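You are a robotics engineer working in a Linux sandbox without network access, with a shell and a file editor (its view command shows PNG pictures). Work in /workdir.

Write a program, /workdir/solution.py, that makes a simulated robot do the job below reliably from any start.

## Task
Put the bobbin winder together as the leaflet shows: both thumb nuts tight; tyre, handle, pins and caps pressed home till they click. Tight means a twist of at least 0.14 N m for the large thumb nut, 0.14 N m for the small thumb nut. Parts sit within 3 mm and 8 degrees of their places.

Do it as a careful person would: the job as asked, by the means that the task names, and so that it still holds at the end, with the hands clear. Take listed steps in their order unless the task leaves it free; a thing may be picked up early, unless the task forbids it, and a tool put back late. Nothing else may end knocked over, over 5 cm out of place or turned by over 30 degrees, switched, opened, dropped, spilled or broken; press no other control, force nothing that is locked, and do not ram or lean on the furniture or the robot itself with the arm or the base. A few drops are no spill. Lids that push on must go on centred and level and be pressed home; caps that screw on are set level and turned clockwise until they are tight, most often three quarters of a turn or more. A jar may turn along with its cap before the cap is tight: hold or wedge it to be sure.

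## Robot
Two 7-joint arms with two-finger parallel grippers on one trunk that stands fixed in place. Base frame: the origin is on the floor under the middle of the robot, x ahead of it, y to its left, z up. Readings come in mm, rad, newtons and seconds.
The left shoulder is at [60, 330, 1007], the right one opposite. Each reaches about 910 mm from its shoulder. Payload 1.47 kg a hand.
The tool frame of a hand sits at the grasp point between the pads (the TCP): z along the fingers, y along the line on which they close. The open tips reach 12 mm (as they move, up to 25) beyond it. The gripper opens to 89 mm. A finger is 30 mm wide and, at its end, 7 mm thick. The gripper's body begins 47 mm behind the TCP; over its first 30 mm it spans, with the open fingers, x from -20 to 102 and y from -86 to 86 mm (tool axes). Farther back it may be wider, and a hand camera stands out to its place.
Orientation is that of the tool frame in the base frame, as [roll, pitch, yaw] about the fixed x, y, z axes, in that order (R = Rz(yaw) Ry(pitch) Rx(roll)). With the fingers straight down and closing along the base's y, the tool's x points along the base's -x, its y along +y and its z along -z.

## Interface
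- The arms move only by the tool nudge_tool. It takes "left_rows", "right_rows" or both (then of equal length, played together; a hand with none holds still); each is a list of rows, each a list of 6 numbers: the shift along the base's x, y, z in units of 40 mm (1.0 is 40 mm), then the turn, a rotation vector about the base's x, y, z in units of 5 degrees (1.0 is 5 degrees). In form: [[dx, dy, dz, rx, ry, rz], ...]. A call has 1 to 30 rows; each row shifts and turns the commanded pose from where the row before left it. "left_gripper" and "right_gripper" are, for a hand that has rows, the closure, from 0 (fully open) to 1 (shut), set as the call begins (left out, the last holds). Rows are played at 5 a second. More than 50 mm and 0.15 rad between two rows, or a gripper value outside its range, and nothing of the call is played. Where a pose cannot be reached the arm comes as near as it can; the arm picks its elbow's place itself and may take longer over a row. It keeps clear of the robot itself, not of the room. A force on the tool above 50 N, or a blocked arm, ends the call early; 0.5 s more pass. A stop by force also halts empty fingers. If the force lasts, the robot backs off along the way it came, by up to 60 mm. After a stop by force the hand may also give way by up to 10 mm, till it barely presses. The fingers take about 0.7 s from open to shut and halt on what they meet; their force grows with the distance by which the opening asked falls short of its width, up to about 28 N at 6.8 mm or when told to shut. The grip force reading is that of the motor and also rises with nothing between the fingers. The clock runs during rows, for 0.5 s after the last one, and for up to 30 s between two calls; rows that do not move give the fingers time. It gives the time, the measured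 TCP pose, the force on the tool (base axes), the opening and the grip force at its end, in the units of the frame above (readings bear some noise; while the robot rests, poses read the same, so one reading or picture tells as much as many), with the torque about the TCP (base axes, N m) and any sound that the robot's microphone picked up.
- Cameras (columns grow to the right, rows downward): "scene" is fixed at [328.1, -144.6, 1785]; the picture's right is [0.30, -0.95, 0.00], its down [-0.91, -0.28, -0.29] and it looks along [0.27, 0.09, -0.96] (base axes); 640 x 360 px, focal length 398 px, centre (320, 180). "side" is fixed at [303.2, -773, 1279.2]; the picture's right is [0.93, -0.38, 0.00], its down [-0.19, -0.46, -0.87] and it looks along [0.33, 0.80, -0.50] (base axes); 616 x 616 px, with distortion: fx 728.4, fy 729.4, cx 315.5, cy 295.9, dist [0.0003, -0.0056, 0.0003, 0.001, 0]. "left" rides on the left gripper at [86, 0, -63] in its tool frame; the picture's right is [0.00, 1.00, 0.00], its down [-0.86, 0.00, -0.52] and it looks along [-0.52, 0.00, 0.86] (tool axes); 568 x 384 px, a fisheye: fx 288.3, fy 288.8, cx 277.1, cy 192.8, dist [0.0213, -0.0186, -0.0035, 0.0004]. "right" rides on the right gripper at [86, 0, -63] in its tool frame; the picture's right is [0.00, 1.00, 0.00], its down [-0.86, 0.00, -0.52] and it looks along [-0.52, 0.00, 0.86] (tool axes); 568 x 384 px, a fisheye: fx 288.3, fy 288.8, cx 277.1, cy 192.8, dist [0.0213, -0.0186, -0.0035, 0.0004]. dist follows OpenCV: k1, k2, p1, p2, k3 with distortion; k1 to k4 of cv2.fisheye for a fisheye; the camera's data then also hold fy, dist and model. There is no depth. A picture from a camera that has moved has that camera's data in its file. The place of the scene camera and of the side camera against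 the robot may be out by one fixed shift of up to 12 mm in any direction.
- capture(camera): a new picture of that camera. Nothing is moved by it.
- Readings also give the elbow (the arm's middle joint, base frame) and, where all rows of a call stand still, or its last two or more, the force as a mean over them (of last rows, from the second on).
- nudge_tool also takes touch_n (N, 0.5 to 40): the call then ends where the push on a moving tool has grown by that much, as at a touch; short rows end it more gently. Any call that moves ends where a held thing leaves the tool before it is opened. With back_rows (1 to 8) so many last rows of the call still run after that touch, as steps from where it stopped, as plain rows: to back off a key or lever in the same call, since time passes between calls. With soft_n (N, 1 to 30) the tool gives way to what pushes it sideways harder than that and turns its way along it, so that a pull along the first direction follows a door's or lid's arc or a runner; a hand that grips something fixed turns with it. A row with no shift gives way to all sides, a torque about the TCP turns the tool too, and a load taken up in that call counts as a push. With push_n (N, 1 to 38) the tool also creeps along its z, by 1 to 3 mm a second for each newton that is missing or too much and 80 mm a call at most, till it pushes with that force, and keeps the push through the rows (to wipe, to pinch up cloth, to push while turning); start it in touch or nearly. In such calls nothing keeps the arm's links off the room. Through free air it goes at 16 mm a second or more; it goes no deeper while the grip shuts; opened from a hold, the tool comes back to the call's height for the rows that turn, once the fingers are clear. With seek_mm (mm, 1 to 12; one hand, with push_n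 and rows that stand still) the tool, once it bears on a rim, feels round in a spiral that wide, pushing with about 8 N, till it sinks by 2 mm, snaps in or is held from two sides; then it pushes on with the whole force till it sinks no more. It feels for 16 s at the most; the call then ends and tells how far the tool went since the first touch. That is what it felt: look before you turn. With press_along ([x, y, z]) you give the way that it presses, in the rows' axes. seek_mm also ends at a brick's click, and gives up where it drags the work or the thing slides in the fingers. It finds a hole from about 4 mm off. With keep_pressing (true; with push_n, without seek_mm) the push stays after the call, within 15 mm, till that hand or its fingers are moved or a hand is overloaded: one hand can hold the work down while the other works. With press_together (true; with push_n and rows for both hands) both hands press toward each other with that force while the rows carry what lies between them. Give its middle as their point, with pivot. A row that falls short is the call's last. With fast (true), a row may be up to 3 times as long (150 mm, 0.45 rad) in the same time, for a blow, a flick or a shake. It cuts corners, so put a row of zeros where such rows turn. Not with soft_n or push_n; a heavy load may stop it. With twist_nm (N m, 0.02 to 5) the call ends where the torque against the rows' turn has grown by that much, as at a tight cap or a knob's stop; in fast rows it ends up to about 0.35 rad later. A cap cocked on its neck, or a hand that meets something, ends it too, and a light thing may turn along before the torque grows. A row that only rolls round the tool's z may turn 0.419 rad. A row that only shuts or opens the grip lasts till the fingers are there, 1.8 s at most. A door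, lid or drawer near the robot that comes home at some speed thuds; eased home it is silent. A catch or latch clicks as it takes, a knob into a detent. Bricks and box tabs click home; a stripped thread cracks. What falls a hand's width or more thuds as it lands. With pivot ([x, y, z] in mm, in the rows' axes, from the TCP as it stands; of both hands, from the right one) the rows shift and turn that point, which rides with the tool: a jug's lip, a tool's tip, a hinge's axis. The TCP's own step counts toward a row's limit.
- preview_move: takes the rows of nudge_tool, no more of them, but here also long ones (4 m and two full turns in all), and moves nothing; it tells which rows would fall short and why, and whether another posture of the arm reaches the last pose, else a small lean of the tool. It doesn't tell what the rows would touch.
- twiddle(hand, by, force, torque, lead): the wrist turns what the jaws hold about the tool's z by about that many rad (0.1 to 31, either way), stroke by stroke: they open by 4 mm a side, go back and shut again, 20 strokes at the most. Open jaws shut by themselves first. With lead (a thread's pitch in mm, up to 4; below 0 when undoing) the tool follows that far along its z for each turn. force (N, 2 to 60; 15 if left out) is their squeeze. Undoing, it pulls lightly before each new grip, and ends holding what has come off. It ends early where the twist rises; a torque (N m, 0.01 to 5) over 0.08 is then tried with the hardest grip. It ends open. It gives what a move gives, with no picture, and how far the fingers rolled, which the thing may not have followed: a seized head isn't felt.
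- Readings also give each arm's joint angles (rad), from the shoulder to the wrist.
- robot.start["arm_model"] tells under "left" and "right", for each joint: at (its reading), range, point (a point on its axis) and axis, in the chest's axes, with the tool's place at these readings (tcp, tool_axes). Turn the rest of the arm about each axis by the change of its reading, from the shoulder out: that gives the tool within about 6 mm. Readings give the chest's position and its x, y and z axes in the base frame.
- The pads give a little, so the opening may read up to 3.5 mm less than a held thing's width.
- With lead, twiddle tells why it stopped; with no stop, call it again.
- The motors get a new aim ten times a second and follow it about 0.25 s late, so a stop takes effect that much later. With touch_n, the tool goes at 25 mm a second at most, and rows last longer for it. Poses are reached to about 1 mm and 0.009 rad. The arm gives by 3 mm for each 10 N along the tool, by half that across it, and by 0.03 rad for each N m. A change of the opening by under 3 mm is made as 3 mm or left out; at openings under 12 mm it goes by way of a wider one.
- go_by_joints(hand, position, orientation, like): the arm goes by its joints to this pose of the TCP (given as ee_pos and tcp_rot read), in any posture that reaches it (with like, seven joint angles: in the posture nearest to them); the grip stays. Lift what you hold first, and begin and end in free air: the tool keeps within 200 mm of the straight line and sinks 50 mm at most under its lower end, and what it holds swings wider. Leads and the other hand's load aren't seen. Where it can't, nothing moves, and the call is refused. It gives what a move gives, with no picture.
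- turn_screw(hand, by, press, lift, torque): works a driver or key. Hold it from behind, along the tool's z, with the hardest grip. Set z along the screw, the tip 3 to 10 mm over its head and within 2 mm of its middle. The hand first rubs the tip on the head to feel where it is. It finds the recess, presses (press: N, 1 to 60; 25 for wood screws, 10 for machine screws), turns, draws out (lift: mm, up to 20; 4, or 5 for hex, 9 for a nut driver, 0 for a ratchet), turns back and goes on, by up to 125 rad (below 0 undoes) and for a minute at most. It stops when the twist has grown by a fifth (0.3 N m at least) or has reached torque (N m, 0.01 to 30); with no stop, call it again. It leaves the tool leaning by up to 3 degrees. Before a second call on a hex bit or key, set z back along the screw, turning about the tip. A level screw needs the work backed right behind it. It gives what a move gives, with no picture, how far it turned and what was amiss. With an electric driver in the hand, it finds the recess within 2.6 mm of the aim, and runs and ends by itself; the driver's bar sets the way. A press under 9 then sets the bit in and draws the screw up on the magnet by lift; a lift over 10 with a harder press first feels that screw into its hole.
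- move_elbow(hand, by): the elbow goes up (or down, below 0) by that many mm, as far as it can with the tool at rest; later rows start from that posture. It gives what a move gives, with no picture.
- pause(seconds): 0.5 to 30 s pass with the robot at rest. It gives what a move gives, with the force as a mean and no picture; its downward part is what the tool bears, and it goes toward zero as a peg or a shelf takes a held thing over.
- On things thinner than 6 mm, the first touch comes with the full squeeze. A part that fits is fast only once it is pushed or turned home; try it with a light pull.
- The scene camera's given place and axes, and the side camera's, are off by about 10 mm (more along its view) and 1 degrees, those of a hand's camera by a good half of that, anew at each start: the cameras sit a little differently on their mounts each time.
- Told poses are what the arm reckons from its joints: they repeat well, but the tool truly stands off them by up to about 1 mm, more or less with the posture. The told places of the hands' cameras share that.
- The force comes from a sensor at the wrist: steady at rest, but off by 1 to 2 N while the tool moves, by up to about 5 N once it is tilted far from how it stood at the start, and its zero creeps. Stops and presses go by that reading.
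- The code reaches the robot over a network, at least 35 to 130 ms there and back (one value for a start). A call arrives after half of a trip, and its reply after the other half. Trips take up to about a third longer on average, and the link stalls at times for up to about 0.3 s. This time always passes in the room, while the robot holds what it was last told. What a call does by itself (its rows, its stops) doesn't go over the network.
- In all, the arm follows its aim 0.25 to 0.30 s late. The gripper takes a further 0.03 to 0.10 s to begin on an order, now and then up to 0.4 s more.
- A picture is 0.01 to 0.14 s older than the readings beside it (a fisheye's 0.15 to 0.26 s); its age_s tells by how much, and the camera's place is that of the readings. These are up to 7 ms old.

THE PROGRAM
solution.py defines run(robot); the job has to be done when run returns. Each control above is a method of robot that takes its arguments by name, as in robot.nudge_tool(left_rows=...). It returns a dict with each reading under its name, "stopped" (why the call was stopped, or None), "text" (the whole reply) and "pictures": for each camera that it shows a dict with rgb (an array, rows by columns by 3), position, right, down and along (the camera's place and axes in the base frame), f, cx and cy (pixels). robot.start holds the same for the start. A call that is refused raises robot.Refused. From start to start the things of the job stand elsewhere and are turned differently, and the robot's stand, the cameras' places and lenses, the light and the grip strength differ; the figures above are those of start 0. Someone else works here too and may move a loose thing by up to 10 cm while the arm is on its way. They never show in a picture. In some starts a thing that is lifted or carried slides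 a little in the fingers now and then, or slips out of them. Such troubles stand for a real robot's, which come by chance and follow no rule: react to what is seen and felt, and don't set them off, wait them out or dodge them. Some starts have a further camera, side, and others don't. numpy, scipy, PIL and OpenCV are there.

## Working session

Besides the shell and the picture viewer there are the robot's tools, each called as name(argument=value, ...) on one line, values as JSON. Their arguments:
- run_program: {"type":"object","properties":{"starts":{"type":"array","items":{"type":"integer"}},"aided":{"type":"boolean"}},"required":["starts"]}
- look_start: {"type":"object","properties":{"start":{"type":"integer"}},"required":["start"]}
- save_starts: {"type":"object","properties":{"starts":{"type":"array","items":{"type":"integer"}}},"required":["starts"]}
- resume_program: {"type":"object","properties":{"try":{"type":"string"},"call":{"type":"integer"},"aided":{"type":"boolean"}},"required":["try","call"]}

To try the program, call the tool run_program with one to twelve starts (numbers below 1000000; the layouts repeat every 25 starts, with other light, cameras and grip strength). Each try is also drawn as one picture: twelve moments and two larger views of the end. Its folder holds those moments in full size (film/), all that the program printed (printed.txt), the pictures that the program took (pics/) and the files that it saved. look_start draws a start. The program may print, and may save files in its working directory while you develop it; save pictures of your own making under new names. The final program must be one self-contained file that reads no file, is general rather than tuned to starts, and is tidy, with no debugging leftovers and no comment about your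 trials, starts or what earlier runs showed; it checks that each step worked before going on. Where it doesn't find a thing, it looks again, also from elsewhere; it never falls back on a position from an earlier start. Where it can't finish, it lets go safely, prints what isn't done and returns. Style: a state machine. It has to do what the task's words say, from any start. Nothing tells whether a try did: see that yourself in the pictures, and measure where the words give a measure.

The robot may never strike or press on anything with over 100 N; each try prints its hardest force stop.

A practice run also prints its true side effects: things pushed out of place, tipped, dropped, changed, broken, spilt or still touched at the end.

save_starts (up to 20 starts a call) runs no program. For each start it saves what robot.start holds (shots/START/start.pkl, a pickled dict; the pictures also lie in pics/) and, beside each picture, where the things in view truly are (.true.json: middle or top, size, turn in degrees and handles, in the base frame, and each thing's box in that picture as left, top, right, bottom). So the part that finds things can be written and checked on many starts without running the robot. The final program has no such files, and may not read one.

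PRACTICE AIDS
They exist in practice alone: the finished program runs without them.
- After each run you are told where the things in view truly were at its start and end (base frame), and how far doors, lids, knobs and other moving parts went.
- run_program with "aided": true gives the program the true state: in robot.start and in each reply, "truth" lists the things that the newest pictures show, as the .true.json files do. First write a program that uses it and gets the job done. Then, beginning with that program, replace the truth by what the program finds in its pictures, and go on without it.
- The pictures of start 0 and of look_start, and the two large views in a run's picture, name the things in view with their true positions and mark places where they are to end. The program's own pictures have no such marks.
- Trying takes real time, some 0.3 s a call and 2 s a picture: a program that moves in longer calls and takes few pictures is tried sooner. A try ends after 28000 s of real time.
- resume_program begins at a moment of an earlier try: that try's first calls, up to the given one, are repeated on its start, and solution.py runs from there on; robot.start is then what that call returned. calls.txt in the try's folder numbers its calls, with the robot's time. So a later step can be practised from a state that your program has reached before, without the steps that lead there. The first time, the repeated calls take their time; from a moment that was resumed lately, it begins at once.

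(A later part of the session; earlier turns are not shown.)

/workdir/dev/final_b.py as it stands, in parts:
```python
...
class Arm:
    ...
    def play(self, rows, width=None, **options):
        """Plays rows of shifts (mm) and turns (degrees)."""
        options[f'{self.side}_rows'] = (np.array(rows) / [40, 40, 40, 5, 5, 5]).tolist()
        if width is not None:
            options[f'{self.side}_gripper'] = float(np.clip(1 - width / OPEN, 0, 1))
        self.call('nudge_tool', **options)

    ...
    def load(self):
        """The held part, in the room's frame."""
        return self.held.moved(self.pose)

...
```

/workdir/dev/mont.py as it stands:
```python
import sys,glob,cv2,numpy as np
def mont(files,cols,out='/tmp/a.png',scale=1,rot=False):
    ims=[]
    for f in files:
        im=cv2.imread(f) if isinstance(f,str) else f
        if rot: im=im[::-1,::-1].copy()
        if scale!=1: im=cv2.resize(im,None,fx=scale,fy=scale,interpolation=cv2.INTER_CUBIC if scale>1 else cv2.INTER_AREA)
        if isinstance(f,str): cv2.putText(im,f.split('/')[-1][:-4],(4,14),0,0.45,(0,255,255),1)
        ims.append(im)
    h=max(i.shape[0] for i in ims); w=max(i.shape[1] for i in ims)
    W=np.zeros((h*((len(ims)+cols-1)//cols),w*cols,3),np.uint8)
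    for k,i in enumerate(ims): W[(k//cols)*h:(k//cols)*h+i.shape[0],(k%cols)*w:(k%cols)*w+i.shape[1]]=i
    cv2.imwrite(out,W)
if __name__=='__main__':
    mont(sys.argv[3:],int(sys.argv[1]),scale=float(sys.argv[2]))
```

run_program(starts=[132,133,134,136,138,139,140,141,142,144,145,147])

```text
start 132: the program ran to its end; ended at 2211 s after 1640 calls; force stops 0; side effects: none; picture: runs/066_start132/film.png
truly, at the start (base frame, mm): brass spacer middle [556.0, -286.0, 749.0], turned 98.0 degrees; brass spacer middle [595.0, 93.0, 745.0], turned 100.0 degrees; bobbin spindle middle [716.0, -194.0, 769.0], turned -26.0 degrees; brass bobbin middle [656.0, -311.0, 754.0], turned -99.0 degrees; drive wheel middle [806.0, -367.0, 761.0], turned 153.0 degrees; tension disc middle [618.0, 182.0, 758.0], turned -86.0 degrees; tension disc middle [613.0, 242.0, 758.0], turned -86.0 degrees; tension spring middle [740.0, 324.0, 754.0], turned 16.0 degrees; felt pad middle [692.0, 203.0, 758.0], turned -86.0 degrees; cotton spool middle [781.0, 280.0, 769.0], turned -86.0 degrees; rubber tyre middle [586.0, -92.0, 744.0], turned -153.0 degrees; bobbin cap middle [672.0, -260.0, 755.0], turned -90.0 degrees; large thumb nut middle [617.0, -205.0, 755.0], turned 68.0 degrees; crank handle middle [643.0, -80.0, 748.0], turned -161.0 degrees; small thumb nut middle [758.0, 408.0, 749.0], turned 40.0 degrees; spool pin middle [593.0, 371.0, 754.0], turned 32.0 degrees
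truly, at the end (base frame, mm): brass spacer middle [737.0, -69.0, 761.0], turned 141.0 degrees; brass spacer middle [737.0, -9.0, 761.0], turned 78.0 degrees; bobbin spindle middle [736.0, -9.0, 787.0], turned -11.0 degrees; brass bobbin middle [737.0, -9.0, 793.0], turned -70.0 degrees; drive wheel middle [737.0, -69.0, 779.0], turned -90.0 degrees; tension disc middle [705.0, 48.0, 773.0], turned -108.0 degrees; tension disc middle [705.0, 48.0, 768.0], turned -106.0 degrees; tension spring middle [706.0, 48.0, 782.0], turned -7.0 degrees; felt pad middle [767.0, 82.0, 780.0], turned -95.0 degrees; cotton spool middle [767.0, 82.0, 803.0], turned -100.0 degrees; rubber tyre middle [736.0, -9.0, 773.0], turned -156.0 degrees; bobbin cap middle [736.0, -9.0, 808.0], turned -157.0 degrees; large thumb nut middle [737.0, -70.0, 798.0], turned 111.0 degrees; crank handle middle [737.0, -102.0, 796.0], turned 58.0 degrees; small thumb nut middle [705.0, 48.0, 794.0], turned -76.0 degrees; spool pin middle [767.0, 83.0, 795.0], turned 112.0 degrees
Fitted: spacer
Setback in PICK: the spacer slipped out of the fingers
Fitted: spacer
Fitted: bobbin spindle
Fitted: rubber tyre
Fitted: drive wheel
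Fitted: large thumb nut
Fitted: crank handle
Fitted: tension disc
Fitted: tension disc
Fitted: tension spring
Fitted: small thumb nut
Fitted: spool pin
Fitted: thread guide
Fitted: felt pad
Fitted: cotton spool
Fitted: brass bobbin
Fitted: bobbin cap
Setback in FIT: the spool cap slipped out of the fingers
Fitted: spool cap
The bobbin winder is put together.

start 133: the program ran to its end; ended at 2084 s after 1497 calls; force stops 1, the hardest at 50 N; side effects: none; picture: runs/066_start133/film.png
truly, at the start (base frame, mm): brass spacer middle [632.0, -347.0, 753.0], turned 30.0 degrees; brass spacer middle [636.0, -169.0, 753.0], turned 37.0 degrees; bobbin spindle middle [502.0, -20.0, 761.0], turned 81.0 degrees; brass bobbin middle [524.0, -78.0, 746.0], turned -6.0 degrees; drive wheel middle [500.0, -325.0, 759.0], turned -134.0 degrees; tension disc middle [552.0, 230.0, 758.0], turned -90.0 degrees; tension disc middle [552.0, 290.0, 758.0], turned -90.0 degrees; tension spring middle [565.0, 384.0, 754.0], turned -84.0 degrees; felt pad middle [627.0, 245.0, 758.0], turned -90.0 degrees; cotton spool middle [722.0, 315.0, 769.0], turned -90.0 degrees; rubber tyre middle [806.0, -201.0, 744.0], turned -2.0 degrees; bobbin cap middle [622.0, -210.0, 755.0], turned -90.0 degrees; large thumb nut middle [535.0, -146.0, 755.0], turned -84.0 degrees; crank handle middle [740.0, -213.0, 756.0], turned -137.0 degrees; small thumb nut middle [686.0, 198.0, 754.0], turned -146.0 degrees; spool pin middle [846.0, 313.0, 748.0], turned -160.0 degrees
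truly, at the end (base frame, mm): brass spacer middle [687.0, -20.0, 761.0], turned -41.0 degrees; brass spacer middle [686.0, 41.0, 761.0], turned -52.0 degrees; bobbin spindle middle [686.0, 40.0, 787.0], turned -151.0 degrees; brass bobbin middle [686.0, 40.0, 793.0], turned -51.0 degrees; drive wheel middle [687.0, -19.0, 779.0], turned -91.0 degrees; tension disc middle [654.0, 98.0, 773.0], turned 66.0 degrees; tension disc middle [654.0, 98.0, 768.0], turned -82.0 degrees; tension spring middle [655.0, 98.0, 782.0], turned -122.0 degrees; felt pad middle [716.0, 133.0, 780.0], turned -23.0 degrees; cotton spool middle [715.0, 132.0, 804.0], turned 22.0 degrees; rubber tyre middle [686.0, 40.0, 773.0], turned 42.0 degrees; bobbin cap middle [686.0, 40.0, 808.0], turned -52.0 degrees; large thumb nut middle [687.0, -20.0, 798.0], turned -53.0 degrees; crank handle middle [686.0, -52.0, 796.0], turned 149.0 degrees; small thumb nut middle [654.0, 98.0, 794.0], turned -98.0 degrees; spool pin middle [715.0, 133.0, 795.0], turned 91.0 degrees
Fitted: spacer
Fitted: spacer
Fitted: bobbin spindle
Fitted: rubber tyre
Fitted: drive wheel
Fitted: large thumb nut
Fitted: crank handle
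Fitted: tension disc
Fitted: tension disc
Fitted: tension spring
Fitted: small thumb nut
Fitted: spool pin
Fitted: thread guide
Fitted: felt pad
Fitted: cotton spool
Fitted: brass bobbin
Fitted: bobbin cap
Fitted: spool cap
The bobbin winder is put together.

start 134: the program ran to its end; ended at 2418 s after 1760 calls; force stops 0; side effects: none; picture: runs/066_start134/film.png
truly, at the start (base frame, mm): brass spacer middle [681.0, -288.0, 753.0], turned -97.0 degrees; brass spacer middle [659.0, -327.0, 745.0], turned 76.0 degrees; bobbin spindle middle [539.0, -156.0, 761.0], turned -140.0 degrees; brass bobbin middle [840.0, -24.0, 746.0], turned -95.0 degrees; drive wheel middle [844.0, -205.0, 759.0], turned -121.0 degrees; tension disc middle [589.0, 282.0, 758.0], turned -94.0 degrees; tension disc middle [593.0, 342.0, 758.0], turned -94.0 degrees; tension spring middle [643.0, 518.0, 746.0], turned -153.0 degrees; felt pad middle [664.0, 292.0, 758.0], turned -94.0 degrees; cotton spool middle [764.0, 355.0, 769.0], turned -94.0 degrees; rubber tyre middle [722.0, -238.0, 752.0], turned -121.0 degrees; bobbin cap middle [672.0, -160.0, 755.0], turned -90.0 degrees; large thumb nut middle [558.0, -36.0, 747.0], turned -155.0 degrees; crank handle middle [715.0, -93.0, 756.0], turned -66.0 degrees; small thumb nut middle [796.0, 284.0, 754.0], turned 109.0 degrees; spool pin middle [708.0, 299.0, 756.0], turned -90.0 degrees
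truly, at the end (base frame, mm): brass spacer middle [736.0, 31.0, 761.0], turned -75.0 degrees; brass spacer middle [736.0, 91.0, 761.0], turned -169.0 degrees; bobbin spindle middle [736.0, 91.0, 787.0], turned -118.0 degrees; brass bobbin middle [736.0, 91.0, 793.0], turned -80.0 degrees; drive wheel middle [737.0, 31.0, 779.0], turned -91.0 degrees; tension disc middle [704.0, 148.0, 768.0], turned -55.0 degrees; tension disc middle [704.0, 149.0, 773.0], turned -157.0 degrees; tension spring middle [704.0, 149.0, 782.0], turned 87.0 degrees; felt pad middle [766.0, 182.0, 780.0], turned -110.0 degrees; cotton spool middle [766.0, 183.0, 803.0], turned -122.0 degrees; rubber tyre middle [736.0, 91.0, 773.0], turned -113.0 degrees; bobbin cap middle [736.0, 91.0, 808.0], turned -60.0 degrees; large thumb nut middle [737.0, 30.0, 798.0], turned -122.0 degrees; crank handle middle [736.0, -2.0, 796.0], turned 172.0 degrees; small thumb nut middle [704.0, 148.0, 794.0], turned 34.0 degrees; spool pin middle [766.0, 182.0, 795.0], turned 39.0 degrees
Fitted: spacer
Fitted: spacer
Fitted: bobbin spindle
Fitted: rubber tyre
Fitted: drive wheel
Setback in PICK: the large thumb nut slipped out of the fingers
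Setback in SET_DOWN: the large thumb nut slipped out of the fingers
Fitted: large thumb nut
Fitted: crank handle
Fitted: tension disc
Fitted: tension disc
Fitted: tension spring
Fitted: small thumb nut
Fitted: spool pin
Fitted: thread guide
Fitted: felt pad
Fitted: cotton spool
Fitted: brass bobbin
Fitted: bobbin cap
Fitted: spool cap
The bobbin winder is put together.

start 136: the program ran to its end; ended at 2282 s after 1632 calls; force stops 0; side effects: none; picture: runs/066_start136/film.png
truly, at the start (base frame, mm): brass spacer middle [558.0, 18.0, 745.0], turned -83.0 degrees; brass spacer middle [591.0, 67.0, 745.0], turned 83.0 degrees; bobbin spindle middle [590.0, 200.0, 761.0], turned -124.0 degrees; brass bobbin middle [629.0, -318.0, 750.0], turned -1.0 degrees; drive wheel middle [829.0, -317.0, 760.0], turned 91.0 degrees; tension disc middle [608.0, 276.0, 758.0], turned -90.0 degrees; tension disc middle [608.0, 336.0, 758.0], turned -90.0 degrees; tension spring middle [648.0, 93.0, 746.0], turned 133.0 degrees; felt pad middle [683.0, 291.0, 758.0], turned -90.0 degrees; cotton spool middle [777.0, 362.0, 769.0], turned -90.0 degrees; rubber tyre middle [729.0, -290.0, 752.0], turned 175.0 degrees; bobbin cap middle [675.0, -169.0, 755.0], turned -94.0 degrees; large thumb nut middle [516.0, -307.0, 747.0], turned -173.0 degrees; crank handle middle [861.0, -207.0, 749.0], turned 144.0 degrees; small thumb nut middle [556.0, 566.0, 746.0], turned -95.0 degrees; spool pin middle [555.0, 303.0, 753.0], turned -113.0 degrees
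truly, at the end (base frame, mm): brass spacer middle [737.0, 30.0, 761.0], turned -75.0 degrees; brass spacer middle [737.0, 91.0, 761.0], turned 89.0 degrees; bobbin spindle middle [736.0, 91.0, 787.0], turned -135.0 degrees; brass bobbin middle [736.0, 91.0, 793.0], turned 63.0 degrees; drive wheel middle [736.0, 31.0, 779.0], turned -89.0 degrees; tension disc middle [704.0, 148.0, 773.0], turned -172.0 degrees; tension disc middle [705.0, 148.0, 768.0], turned -164.0 degrees; tension spring middle [706.0, 148.0, 782.0], turned 73.0 degrees; felt pad middle [767.0, 182.0, 780.0], turned -106.0 degrees; cotton spool middle [767.0, 182.0, 803.0], turned -120.0 degrees; rubber tyre middle [736.0, 91.0, 773.0], turned -154.0 degrees; bobbin cap middle [736.0, 91.0, 808.0], turned -78.0 degrees; large thumb nut middle [736.0, 30.0, 798.0], turned -149.0 degrees; crank handle middle [737.0, -2.0, 796.0], turned -55.0 degrees; small thumb nut middle [704.0, 148.0, 794.0], turned -166.0 degrees; spool pin middle [767.0, 182.0, 795.0], turned 89.0 degrees
Fitted: spacer
Fitted: spacer
Fitted: bobbin spindle
Fitted: rubber tyre
Fitted: drive wheel
Fitted: large thumb nut
Fitted: crank handle
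Fitted: tension disc
Fitted: tension disc
Fitted: tension spring
Fitted: small thumb nut
Fitted: spool pin
Fitted: thread guide
Fitted: felt pad
Fitted: cotton spool
Fitted: brass bobbin
Fitted: bobbin cap
Fitted: spool cap
The bobbin winder is put together.

start 138: the program ran to its end; ended at 2805 s after 2120 calls; force stops 1, the hardest at 640 N; side effects: winder felt on the floor; winder spool on the floor; picture: runs/066_start138/film.png
truly, at the start (base frame, mm): brass spacer middle [627.0, 17.0, 745.0], turned -110.0 degrees; brass spacer middle [516.0, -281.0, 745.0], turned -26.0 degrees; bobbin spindle middle [845.0, -24.0, 761.0], turned 13.0 degrees; brass bobbin middle [578.0, -401.0, 746.0], turned -142.0 degrees; drive wheel middle [686.0, -434.0, 753.0], turned 145.0 degrees; tension disc middle [602.0, 230.0, 758.0], turned -90.0 degrees; tension disc middle [602.0, 290.0, 758.0], turned -90.0 degrees; tension spring middle [637.0, 119.0, 746.0], turned 46.0 degrees; felt pad middle [677.0, 245.0, 758.0], turned -90.0 degrees; cotton spool middle [772.0, 315.0, 769.0], turned -90.0 degrees; rubber tyre middle [560.0, -197.0, 750.0], turned 70.0 degrees; bobbin cap middle [672.0, -210.0, 755.0], turned -90.0 degrees; large thumb nut middle [525.0, 34.0, 747.0], turned 109.0 degrees; crank handle middle [716.0, -178.0, 757.0], turned 28.0 degrees; small thumb nut middle [577.0, 119.0, 746.0], turned -32.0 degrees; spool pin middle [714.0, 484.0, 748.0], turned 35.0 degrees
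truly, at the end (base frame, mm): brass spacer middle [737.0, 41.0, 761.0], turned -111.0 degrees; brass spacer middle [736.0, -19.0, 761.0], turned -11.0 degrees; bobbin spindle middle [736.0, 41.0, 787.0], turned 13.0 degrees; brass bobbin middle [578.0, -401.0, 746.0], turned -142.0 degrees; drive wheel middle [736.0, -19.0, 779.0], turned -88.0 degrees; tension disc middle [705.0, 98.0, 773.0], turned 39.0 degrees; tension disc middle [705.0, 98.0, 768.0], turned -97.0 degrees; tension spring middle [706.0, 99.0, 782.0], turned 8.0 degrees; felt pad middle [1163.0, -829.0, 2.0], turned -84.0 degrees; cotton spool middle [-861.0, 1989.0, 13.0], turned 162.0 degrees; rubber tyre middle [736.0, 41.0, 773.0], turned 115.0 degrees; bobbin cap middle [672.0, -210.0, 755.0], turned -90.0 degrees; large thumb nut middle [737.0, -20.0, 797.0], turned 94.0 degrees; crank handle middle [737.0, -52.0, 796.0], turned -90.0 degrees; small thumb nut middle [704.0, 98.0, 794.0], turned -21.0 degrees; spool pin middle [768.0, 133.0, 798.0], turned -150.0 degrees
Fitted: spacer
Fitted: spacer
Fitted: bobbin spindle
Fitted: rubber tyre
Fitted: drive wheel
Fitted: large thumb nut
Setback in FIT: the crank handle slipped out of the fingers
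Fitted: crank handle
Fitted: tension disc
Fitted: tension disc
Fitted: tension spring
Fitted: small thumb nut
Fitted: spool pin
Fitted: thread guide
Fitted: felt pad
Not done: the cotton spool is not fitted; the brass bobbin is not fitted; the bobbin cap is not fitted; the spool cap is not fitted.

start 139: the program ran to its end; ended at 2396 s after 1635 calls; force stops 0; side effects: none; picture: runs/066_start139/film.png
truly, at the start (base frame, mm): brass spacer middle [908.0, -211.0, 745.0], turned -179.0 degrees; brass spacer middle [544.0, -145.0, 745.0], turned 66.0 degrees; bobbin spindle middle [632.0, 27.0, 761.0], turned 63.0 degrees; brass bobbin middle [734.0, -73.0, 754.0], turned 125.0 degrees; drive wheel middle [668.0, -333.0, 758.0], turned -152.0 degrees; tension disc middle [602.0, 280.0, 758.0], turned -90.0 degrees; tension disc middle [602.0, 340.0, 758.0], turned -90.0 degrees; tension spring middle [584.0, 169.0, 746.0], turned -78.0 degrees; felt pad middle [677.0, 295.0, 758.0], turned -90.0 degrees; cotton spool middle [772.0, 365.0, 769.0], turned -90.0 degrees; rubber tyre middle [800.0, -72.0, 752.0], turned 134.0 degrees; bobbin cap middle [672.0, -160.0, 755.0], turned -90.0 degrees; large thumb nut middle [535.0, -216.0, 747.0], turned 129.0 degrees; crank handle middle [613.0, -200.0, 757.0], turned 103.0 degrees; small thumb nut middle [633.0, 194.0, 746.0], turned 7.0 degrees; spool pin middle [778.0, 250.0, 751.0], turned -36.0 degrees
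truly, at the end (base frame, mm): brass spacer middle [737.0, 90.0, 761.0], turned -163.0 degrees; brass spacer middle [737.0, 30.0, 761.0], turned 50.0 degrees; bobbin spindle middle [736.0, 91.0, 787.0], turned 63.0 degrees; brass bobbin middle [737.0, 91.0, 793.0], turned 133.0 degrees; drive wheel middle [737.0, 31.0, 779.0], turned -90.0 degrees; tension disc middle [705.0, 148.0, 773.0], turned 107.0 degrees; tension disc middle [705.0, 148.0, 768.0], turned -113.0 degrees; tension spring middle [705.0, 149.0, 782.0], turned -150.0 degrees; felt pad middle [766.0, 182.0, 780.0], turned -106.0 degrees; cotton spool middle [766.0, 182.0, 803.0], turned -121.0 degrees; rubber tyre middle [736.0, 91.0, 773.0], turned 157.0 degrees; bobbin cap middle [736.0, 91.0, 808.0], turned 15.0 degrees; large thumb nut middle [737.0, 30.0, 798.0], turned 167.0 degrees; crank handle middle [737.0, -2.0, 796.0], turned -90.0 degrees; small thumb nut middle [704.0, 148.0, 794.0], turned 9.0 degrees; spool pin middle [766.0, 182.0, 795.0], turned -179.0 degrees
Fitted: spacer
Fitted: spacer
Fitted: bobbin spindle
Fitted: rubber tyre
Fitted: drive wheel
Fitted: large thumb nut
Fitted: crank handle
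Fitted: tension disc
Fitted: tension disc
Fitted: tension spring
Fitted: small thumb nut
Setback in FIT: the spool pin slipped out of the fingers
Fitted: spool pin
Fitted: thread guide
Fitted: felt pad
Fitted: cotton spool
Fitted: brass bobbin
Fitted: bobbin cap
Fitted: spool cap
The bobbin winder is put together.

start 140: the program ran to its end; ended at 2216 s after 1644 calls; force stops 0; side effects: none; picture: runs/066_start140/film.png
truly, at the start (base frame, mm): brass spacer middle [530.0, 205.0, 745.0], turned 25.0 degrees; brass spacer middle [747.0, -253.0, 753.0], turned -6.0 degrees; bobbin spindle middle [572.0, 178.0, 761.0], turned 177.0 degrees; brass bobbin middle [643.0, -106.0, 754.0], turned -171.0 degrees; drive wheel middle [584.0, 12.0, 753.0], turned 85.0 degrees; tension disc middle [602.0, 280.0, 758.0], turned -90.0 degrees; tension disc middle [602.0, 340.0, 758.0], turned -90.0 degrees; tension spring middle [713.0, 249.0, 754.0], turned -43.0 degrees; felt pad middle [677.0, 295.0, 758.0], turned -90.0 degrees; cotton spool middle [772.0, 365.0, 769.0], turned -90.0 degrees; rubber tyre middle [791.0, -75.0, 752.0], turned -47.0 degrees; bobbin cap middle [669.0, -157.0, 755.0], turned -86.0 degrees; large thumb nut middle [807.0, -358.0, 747.0], turned 102.0 degrees; crank handle middle [614.0, 88.0, 748.0], turned 82.0 degrees; small thumb nut middle [713.0, 512.0, 746.0], turned -127.0 degrees; spool pin middle [787.0, 306.0, 756.0], turned 165.0 degrees
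truly, at the end (base frame, mm): brass spacer middle [737.0, 91.0, 761.0], turned 17.0 degrees; brass spacer middle [737.0, 30.0, 761.0], turned 7.0 degrees; bobbin spindle middle [736.0, 91.0, 787.0], turned 171.0 degrees; brass bobbin middle [737.0, 90.0, 793.0], turned 151.0 degrees; drive wheel middle [737.0, 31.0, 779.0], turned -88.0 degrees; tension disc middle [705.0, 148.0, 773.0], turned -135.0 degrees; tension disc middle [704.0, 148.0, 768.0], turned 61.0 degrees; tension spring middle [704.0, 147.0, 782.0], turned -66.0 degrees; felt pad middle [767.0, 183.0, 780.0], turned -107.0 degrees; cotton spool middle [767.0, 183.0, 803.0], turned -97.0 degrees; rubber tyre middle [736.0, 91.0, 773.0], turned -47.0 degrees; bobbin cap middle [736.0, 91.0, 808.0], turned -41.0 degrees; large thumb nut middle [737.0, 30.0, 798.0], turned 135.0 degrees; crank handle middle [738.0, -2.0, 796.0], turned 29.0 degrees; small thumb nut middle [705.0, 148.0, 794.0], turned 153.0 degrees; spool pin middle [766.0, 182.0, 795.0], turned 149.0 degrees
Fitted: spacer
Fitted: spacer
Fitted: bobbin spindle
Fitted: rubber tyre
Fitted: drive wheel
Fitted: large thumb nut
Fitted: crank handle
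Fitted: tension disc
Fitted: tension disc
Fitted: tension spring
Fitted: small thumb nut
Fitted: spool pin
Fitted: thread guide
Fitted: felt pad
Fitted: cotton spool
Fitted: brass bobbin
Fitted: bobbin cap
Fitted: spool cap
The bobbin winder is put together.

start 141: the program ran to its end; ended at 2125 s after 1501 calls; force stops 0; side effects: none; picture: runs/066_start141/film.png
truly, at the start (base frame, mm): brass spacer middle [736.0, -351.0, 745.0], turned -5.0 degrees; brass spacer middle [522.0, -142.0, 745.0], turned -55.0 degrees; bobbin spindle middle [594.0, -226.0, 769.0], turned 75.0 degrees; brass bobbin middle [554.0, 52.0, 746.0], turned 32.0 degrees; drive wheel middle [898.0, -237.0, 753.0], turned -10.0 degrees; tension disc middle [602.0, 280.0, 758.0], turned -90.0 degrees; tension disc middle [602.0, 340.0, 758.0], turned -90.0 degrees; tension spring middle [526.0, 313.0, 746.0], turned 57.0 degrees; felt pad middle [677.0, 295.0, 758.0], turned -90.0 degrees; cotton spool middle [772.0, 365.0, 769.0], turned -90.0 degrees; rubber tyre middle [615.0, -26.0, 744.0], turned 131.0 degrees; bobbin cap middle [672.0, -160.0, 755.0], turned -90.0 degrees; large thumb nut middle [586.0, -275.0, 755.0], turned -70.0 degrees; crank handle middle [637.0, 76.0, 748.0], turned -85.0 degrees; small thumb nut middle [750.0, 251.0, 754.0], turned -110.0 degrees; spool pin middle [546.0, 459.0, 748.0], turned 172.0 degrees
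truly, at the end (base frame, mm): brass spacer middle [737.0, 91.0, 761.0], turned 11.0 degrees; brass spacer middle [737.0, 31.0, 761.0], turned -25.0 degrees; bobbin spindle middle [737.0, 91.0, 787.0], turned 99.0 degrees; brass bobbin middle [737.0, 91.0, 793.0], turned 32.0 degrees; drive wheel middle [737.0, 31.0, 779.0], turned -91.0 degrees; tension disc middle [705.0, 149.0, 773.0], turned -82.0 degrees; tension disc middle [705.0, 148.0, 768.0], turned -83.0 degrees; tension spring middle [705.0, 149.0, 782.0], turned 23.0 degrees; felt pad middle [765.0, 182.0, 780.0], turned -104.0 degrees; cotton spool middle [766.0, 183.0, 803.0], turned -97.0 degrees; rubber tyre middle [737.0, 91.0, 773.0], turned 157.0 degrees; bobbin cap middle [737.0, 91.0, 808.0], turned -172.0 degrees; large thumb nut middle [737.0, 30.0, 798.0], turned -45.0 degrees; crank handle middle [736.0, -2.0, 796.0], turned -129.0 degrees; small thumb nut middle [704.0, 148.0, 794.0], turned -85.0 degrees; spool pin middle [766.0, 183.0, 795.0], turned 150.0 degrees
Fitted: spacer
Fitted: spacer
Fitted: bobbin spindle
Fitted: rubber tyre
Fitted: drive wheel
Fitted: large thumb nut
Fitted: crank handle
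Fitted: tension disc
Fitted: tension disc
Fitted: tension spring
Fitted: small thumb nut
Fitted: spool pin
Fitted: thread guide
Fitted: felt pad
Fitted: cotton spool
Fitted: brass bobbin
Fitted: bobbin cap
Fitted: spool cap
The bobbin winder is put together.

start 142: the program ran to its end; ended at 3514 s after 2540 calls; force stops 0; side effects: none; picture: runs/066_start142/film.png
truly, at the start (base frame, mm): brass spacer middle [634.0, -131.0, 753.0], turned 158.0 degrees; brass spacer middle [854.0, -185.0, 745.0], turned 174.0 degrees; bobbin spindle middle [729.0, -279.0, 769.0], turned -18.0 degrees; brass bobbin middle [528.0, -175.0, 746.0], turned 131.0 degrees; drive wheel middle [702.0, -383.0, 758.0], turned -68.0 degrees; tension disc middle [602.0, 230.0, 758.0], turned -90.0 degrees; tension disc middle [602.0, 290.0, 758.0], turned -90.0 degrees; tension spring middle [528.0, 403.0, 746.0], turned 108.0 degrees; felt pad middle [677.0, 245.0, 758.0], turned -90.0 degrees; cotton spool middle [772.0, 315.0, 769.0], turned -90.0 degrees; rubber tyre middle [600.0, -349.0, 752.0], turned 147.0 degrees; bobbin cap middle [672.0, -210.0, 755.0], turned -90.0 degrees; large thumb nut middle [571.0, 13.0, 747.0], turned -91.0 degrees; crank handle middle [621.0, 85.0, 749.0], turned 129.0 degrees; small thumb nut middle [556.0, 373.0, 750.0], turned -89.0 degrees; spool pin middle [587.0, 447.0, 751.0], turned -59.0 degrees
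truly, at the end (base frame, mm): brass spacer middle [736.0, -19.0, 761.0], turned 162.0 degrees; brass spacer middle [737.0, 41.0, 761.0], turned -177.0 degrees; bobbin spindle middle [736.0, 41.0, 787.0], turned 5.0 degrees; brass bobbin middle [737.0, 41.0, 793.0], turned 154.0 degrees; drive wheel middle [736.0, -19.0, 779.0], turned -87.0 degrees; tension disc middle [704.0, 98.0, 773.0], turned -106.0 degrees; tension disc middle [705.0, 99.0, 768.0], turned -46.0 degrees; tension spring middle [705.0, 98.0, 782.0], turned 85.0 degrees; felt pad middle [767.0, 132.0, 780.0], turned -97.0 degrees; cotton spool middle [766.0, 133.0, 803.0], turned -113.0 degrees; rubber tyre middle [736.0, 41.0, 773.0], turned 73.0 degrees; bobbin cap middle [736.0, 41.0, 808.0], turned -76.0 degrees; large thumb nut middle [736.0, -20.0, 797.0], turned 103.0 degrees; crank handle middle [738.0, -52.0, 796.0], turned 74.0 degrees; small thumb nut middle [704.0, 98.0, 794.0], turned 116.0 degrees; spool pin middle [766.0, 133.0, 795.0], turned 83.0 degrees
Fitted: spacer
Fitted: spacer
Fitted: bobbin spindle
Fitted: rubber tyre
Fitted: drive wheel
Setback in PICK: the large thumb nut slipped out of the fingers
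Setback in FIT: the large thumb nut slipped out of the fingers
Fitted: large thumb nut
Fitted: crank handle
Fitted: tension disc
Fitted: tension disc
Fitted: tension spring
Setback in PICK: the small thumb nut slipped out of the fingers
Fitted: small thumb nut
Fitted: spool pin
Setback in FIT: the thread guide slipped out of the fingers
Setback in FIT: the thread guide slipped out of the fingers
Setback in PLAN: there is no way to grip the thread guide
Setback in PLAN: there is no way to grip the thread guide
Setback in PLAN: there is no way to grip the thread guide
Fitted: thread guide
Fitted: felt pad
Fitted: cotton spool
Fitted: brass bobbin
Fitted: bobbin cap
Setback in FIT: the spool cap slipped out of the fingers
Fitted: spool cap
The bobbin winder is put together.

start 144: the program ran to its end; ended at 1937 s after 1404 calls; force stops 0; side effects: none; picture: runs/066_start144/film.png
truly, at the start (base frame, mm): brass spacer middle [635.0, 85.0, 745.0], turned -103.0 degrees; brass spacer middle [586.0, -53.0, 745.0], turned -169.0 degrees; bobbin spindle middle [590.0, 41.0, 761.0], turned 151.0 degrees; brass bobbin middle [621.0, -124.0, 746.0], turned -108.0 degrees; drive wheel middle [718.0, -392.0, 761.0], turned 43.0 degrees; tension disc middle [597.0, 187.0, 758.0], turned -91.0 degrees; tension disc middle [597.0, 247.0, 758.0], turned -91.0 degrees; tension spring middle [831.0, 78.0, 746.0], turned -21.0 degrees; felt pad middle [672.0, 201.0, 758.0], turned -91.0 degrees; cotton spool middle [768.0, 270.0, 769.0], turned -91.0 degrees; rubber tyre middle [618.0, -391.0, 752.0], turned 104.0 degrees; bobbin cap middle [672.0, -260.0, 755.0], turned -90.0 degrees; large thumb nut middle [537.0, -79.0, 747.0], turned -52.0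 degrees; crank handle middle [586.0, -302.0, 757.0], turned 163.0 degrees; small thumb nut middle [520.0, 107.0, 746.0], turned -166.0 degrees; spool pin middle [689.0, 370.0, 756.0], turned -171.0 degrees
truly, at the end (base frame, mm): brass spacer middle [737.0, -70.0, 761.0], turned -120.0 degrees; brass spacer middle [737.0, -9.0, 761.0], turned 176.0 degrees; bobbin spindle middle [736.0, -9.0, 787.0], turned 142.0 degrees; brass bobbin middle [736.0, -9.0, 793.0], turned -108.0 degrees; drive wheel middle [736.0, -69.0, 779.0], turned -91.0 degrees; tension disc middle [704.0, 48.0, 773.0], turned -105.0 degrees; tension disc middle [704.0, 49.0, 768.0], turned -121.0 degrees; tension spring middle [705.0, 48.0, 782.0], turned -28.0 degrees; felt pad middle [767.0, 82.0, 780.0], turned -98.0 degrees; cotton spool middle [766.0, 82.0, 803.0], turned -114.0 degrees; rubber tyre middle [736.0, -9.0, 773.0], turned 140.0 degrees; bobbin cap middle [736.0, -9.0, 808.0], turned 45.0 degrees; large thumb nut middle [736.0, -70.0, 798.0], turned -50.0 degrees; crank handle middle [736.0, -102.0, 796.0], turned -90.0 degrees; small thumb nut middle [705.0, 48.0, 794.0], turned -175.0 degrees; spool pin middle [766.0, 82.0, 795.0], turned 120.0 degrees
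Fitted: spacer
Fitted: spacer
Setback in VERIFY: the base was not seen where it had been
Fitted: bobbin spindle
Fitted: rubber tyre
Fitted: drive wheel
Fitted: large thumb nut
Fitted: crank handle
Fitted: tension disc
Fitted: tension disc
Fitted: tension spring
Fitted: small thumb nut
Fitted: spool pin
Fitted: thread guide
Fitted: felt pad
Fitted: cotton spool
Fitted: brass bobbin
Fitted: bobbin cap
Fitted: spool cap
The bobbin winder is put together.

start 145: the program ran to its end; ended at 2505 s after 1835 calls; force stops 0; side effects: none; picture: runs/066_start145/film.png
truly, at the start (base frame, mm): brass spacer middle [601.0, -75.0, 745.0], turned -67.0 degrees; brass spacer middle [633.0, 16.0, 745.0], turned -153.0 degrees; bobbin spindle middle [570.0, -459.0, 761.0], turned 60.0 degrees; brass bobbin middle [598.0, -411.0, 754.0], turned -105.0 degrees; drive wheel middle [768.0, -343.0, 761.0], turned -90.0 degrees; tension disc middle [602.0, 180.0, 758.0], turned -90.0 degrees; tension disc middle [602.0, 240.0, 758.0], turned -90.0 degrees; tension spring middle [536.0, -48.0, 746.0], turned -117.0 degrees; felt pad middle [677.0, 195.0, 758.0], turned -90.0 degrees; cotton spool middle [772.0, 265.0, 769.0], turned -90.0 degrees; rubber tyre middle [755.0, -511.0, 744.0], turned -116.0 degrees; bobbin cap middle [677.0, -269.0, 755.0], turned -90.0 degrees; large thumb nut middle [634.0, -312.0, 755.0], turned 123.0 degrees; crank handle middle [509.0, -330.0, 748.0], turned 169.0 degrees; small thumb nut middle [703.0, 151.0, 754.0], turned 129.0 degrees; spool pin middle [852.0, 240.0, 748.0], turned 148.0 degrees
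truly, at the end (base frame, mm): brass spacer middle [737.0, -9.0, 761.0], turned -74.0 degrees; brass spacer middle [736.0, -70.0, 761.0], turned -145.0 degrees; bobbin spindle middle [736.0, -9.0, 787.0], turned 104.0 degrees; brass bobbin middle [736.0, -9.0, 793.0], turned -164.0 degrees; drive wheel middle [736.0, -69.0, 779.0], turned -90.0 degrees; tension disc middle [704.0, 49.0, 773.0], turned -100.0 degrees; tension disc middle [705.0, 48.0, 768.0], turned -157.0 degrees; tension spring middle [704.0, 49.0, 782.0], turned -125.0 degrees; felt pad middle [766.0, 82.0, 780.0], turned -97.0 degrees; cotton spool middle [766.0, 83.0, 803.0], turned -113.0 degrees; rubber tyre middle [736.0, -9.0, 773.0], turned -76.0 degrees; bobbin cap middle [736.0, -9.0, 808.0], turned -151.0 degrees; large thumb nut middle [736.0, -70.0, 798.0], turned 150.0 degrees; crank handle middle [736.0, -102.0, 796.0], turned 52.0 degrees; small thumb nut middle [704.0, 48.0, 794.0], turned 5.0 degrees; spool pin middle [766.0, 82.0, 795.0], turned 90.0 degrees
Fitted: spacer
Fitted: spacer
Fitted: bobbin spindle
Fitted: rubber tyre
Fitted: drive wheel
Fitted: large thumb nut
Setback in SET_DOWN: the crank handle slipped out of the fingers
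Setback in SET_DOWN: the crank handle slipped out of the fingers
Fitted: crank handle
Fitted: tension disc
Fitted: tension disc
Fitted: tension spring
Fitted: small thumb nut
Fitted: spool pin
Fitted: thread guide
Fitted: felt pad
Fitted: cotton spool
Fitted: brass bobbin
Setback in FIT: the bobbin cap slipped out of the fingers
Fitted: bobbin cap
Fitted: spool cap
The bobbin winder is put together.

start 147: the program ran to its end; ended at 2098 s after 1544 calls; force stops 0; side effects: none; picture: runs/066_start147/film.png
truly, at the start (base frame, mm): brass spacer middle [487.0, -329.0, 745.0], turned -117.0 degrees; brass spacer middle [587.0, -132.0, 745.0], turned 148.0 degrees; bobbin spindle middle [537.0, -139.0, 761.0], turned -155.0 degrees; brass bobbin middle [469.0, -475.0, 746.0], turned 156.0 degrees; drive wheel middle [678.0, -490.0, 757.0], turned 156.0 degrees; tension disc middle [552.0, 130.0, 758.0], turned -90.0 degrees; tension disc middle [552.0, 190.0, 758.0], turned -90.0 degrees; tension spring middle [574.0, -18.0, 746.0], turned 147.0 degrees; felt pad middle [627.0, 145.0, 758.0], turned -90.0 degrees; cotton spool middle [722.0, 215.0, 769.0], turned -90.0 degrees; rubber tyre middle [549.0, -490.0, 744.0], turned 175.0 degrees; bobbin cap middle [622.0, -310.0, 755.0], turned -90.0 degrees; large thumb nut middle [695.0, -207.0, 751.0], turned 163.0 degrees; crank handle middle [464.0, -268.0, 748.0], turned -155.0 degrees; small thumb nut middle [813.0, 225.0, 746.0], turned -12.0 degrees; spool pin middle [587.0, 373.0, 748.0], turned 173.0 degrees
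truly, at the end (base frame, mm): brass spacer middle [687.0, -59.0, 761.0], turned -79.0 degrees; brass spacer middle [687.0, -119.0, 761.0], turned -154.0 degrees; bobbin spindle middle [686.0, -59.0, 787.0], turned 155.0 degrees; brass bobbin middle [687.0, -59.0, 793.0], turned 82.0 degrees; drive wheel middle [687.0, -119.0, 779.0], turned -92.0 degrees; tension disc middle [654.0, -1.0, 773.0], turned 142.0 degrees; tension disc middle [655.0, -2.0, 768.0], turned -75.0 degrees; tension spring middle [656.0, -2.0, 782.0], turned 161.0 degrees; felt pad middle [717.0, 33.0, 780.0], turned -105.0 degrees; cotton spool middle [716.0, 33.0, 803.0], turned -97.0 degrees; rubber tyre middle [686.0, -59.0, 773.0], turned 94.0 degrees; bobbin cap middle [686.0, -59.0, 808.0], turned -101.0 degrees; large thumb nut middle [687.0, -120.0, 798.0], turned -43.0 degrees; crank handle middle [686.0, -152.0, 796.0], turned -151.0 degrees; small thumb nut middle [655.0, -2.0, 794.0], turned -36.0 degrees; spool pin middle [716.0, 33.0, 795.0], turned 120.0 degrees
Fitted: spacer
Fitted: spacer
Setback in VERIFY: the base was not seen where it had been
Fitted: bobbin spindle
Fitted: rubber tyre
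Fitted: drive wheel
Fitted: large thumb nut
Fitted: crank handle
Fitted: tension disc
Fitted: tension disc
Fitted: tension spring
Fitted: small thumb nut
Fitted: spool pin
Fitted: thread guide
Fitted: felt pad
Fitted: cotton spool
Fitted: brass bobbin
Fitted: bobbin cap
Fitted: spool cap
The bobbin winder is put together.
```

```bash
cd /workdir && cat > /tmp/m.py <<'E'
import glob,sys,json
d=sys.argv[1]
pics=sorted([f for f in glob.glob(d+'/pics/*.png') if '000_' not in f.split('/')[-1][:4]],key=lambda s:int(s.split('/')[-1].split('_')[0]))
calls=[l.split() for l in open(d+'/calls.txt') if l[0].isdigit()]
caps=[c for c in calls if c[3]=='capture']
print(len(pics),len(caps))
a,b=int(sys.argv[2]),int(sys.argv[3])
for p,c in zip(pics,caps):
    if a<=int(c[0])<=b: j=json.load(open(p[:-4]+'.json')); print(c[0],c[1],p.split('/')[-1],[round(x) for x in j['position']])
E
python /tmp/m.py runs/066_start138 1180 1480; ls runs/066_start138/film
```

```text
352 352
1188 1667.9 1254_left.png [742, 169, 915]
1193 1673.0 1259_left.png [602, 83, 896]
1200 1681.0 1267_left.png [747, 400, 885]
1206 1687.2 1273_left.png [600, 515, 863]
1214 1698.8 1281_left.png [770, 455, 880]
1232 1730.0 1299_left.png [487, 39, 862]
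1239 1737.1 1306_left.png [658, 114, 886]
1246 1745.3 1313_left.png [557, -44, 804]
1254 1758.6 1321_left.png [762, 154, 917]
1286 1797.7 1354_left.png [652, 106, 910]
1290 1802.0 1358_left.png [804, 216, 932]
1295 1808.9 1363_left.png [593, 451, 883]
1301 1814.7 1369_left.png [525, 309, 883]
1309 1824.4 1377_left.png [596, 392, 927]
1318 1839.5 1386_left.png [676, 2, 831]
1342 1868.5 1411_left.png [669, 63, 887]
1348 1875.4 1417_left.png [816, 156, 908]
1353 1881.6 1422_left.png [700, 324, 879]
1359 1888.6 1428_left.png [579, 209, 860]
1366 1896.8 1435_left.png [748, 238, 900]
1375 1910.1 1444_left.png [835, 116, 948]
1389 1929.7 1458_left.png [800, 208, 903]
1395 1935.7 1464_left.png [665, 109, 884]
1398 1938.5 1467_left.png [675, 265, 877]
1404 1944.4 1473_left.png [786, 398, 898]
1410 1952.2 1479_left.png [840, 324, 920]
1419 1965.5 1489_left.png [833, 116, 975]
1462 2013.1 1532_left.png [802, 211, 932]
1466 2017.3 1536_left.png [659, 108, 911]
1472 2025.7 1542_left.png [682, 130, 1138]
1475 2029.5 1545_left.png [568, 102, 962]
1478 2032.2 1548_left.png [689, 101, 961]
00_0s.png
01_70s.png
02_117s.png
03_262s.png
04_496s.png
05_679s.png
06_933s.png
07_1166s.png
08_1591s.png
09_2171s.png
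10_2407s.png
11_2805s.png
```

```bash
cd /workdir && sed -n '1405,1466p' runs/066_start138/calls.txt | sed 's/nudge_tool/n/; s/ s / /' | tr '\n' ';'; P=runs/066_start138/pics; python dev/mont.py 3 0.8 $P/1444_left.png $P/1458_left.png $P/1464_left.png $P/1489_left.png $P/1532_left.png $P/1536_left.png
```

```text
1405 1946.2 n;1406 1948.2 go_by_joints;1407 1949.5 go_by_joints;1408 1951.1 n;1409 1952.2 pause;1410 1952.2 capture;1411 1954.5 n;1412 1956.3 n;1413 1957.3 n;1414 1959.1 n;1415 1962.3 n;1416 1963.3 go_by_joints;1417 1964.3 n;1418 1965.4 pause;1419 1965.5 capture;1420 1966.8 n;1421 1967.8 n;1422 1969.8 n;1423 1971.2 n;1424 1973.7 n;1425 1974.5 n;1426 1975.6 n;1427 1976.7 n;1428 1977.7 n;1429 1978.7 n;1430 1979.7 n;1431 1980.7 n;1432 1981.9 n;1433 1983.0 n;1434 1984.2 n;1435 1985.2 n;1436 1986.2 n;1437 1987.2 n;1438 1988.2 n;1439 1989.3 n;1440 1990.3 n;1441 1991.3 n;1442 1992.3 n;1443 1993.3 n;1444 1994.3 n;1445 1995.1 n;1446 1996.0 n;1447 1997.0 n;1448 1998.0 n;1449 1999.0 n;1450 1999.8 n;1451 2000.6 n;1452 2001.7 n;1453 2002.7 n;1454 2003.8 n;1455 2004.8 n;1456 2006.3 n;1457 2007.9 n;1458 2009.3 n;1459 2010.6 go_by_joints;1460 2012.0 go_by_joints;1461 2013.1 pause;1462 2013.1 capture;1463 2014.7 go_by_joints;1464 2016.2 go_by_joints;1465 2017.3 pause;1466 2017.3 capture;
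```

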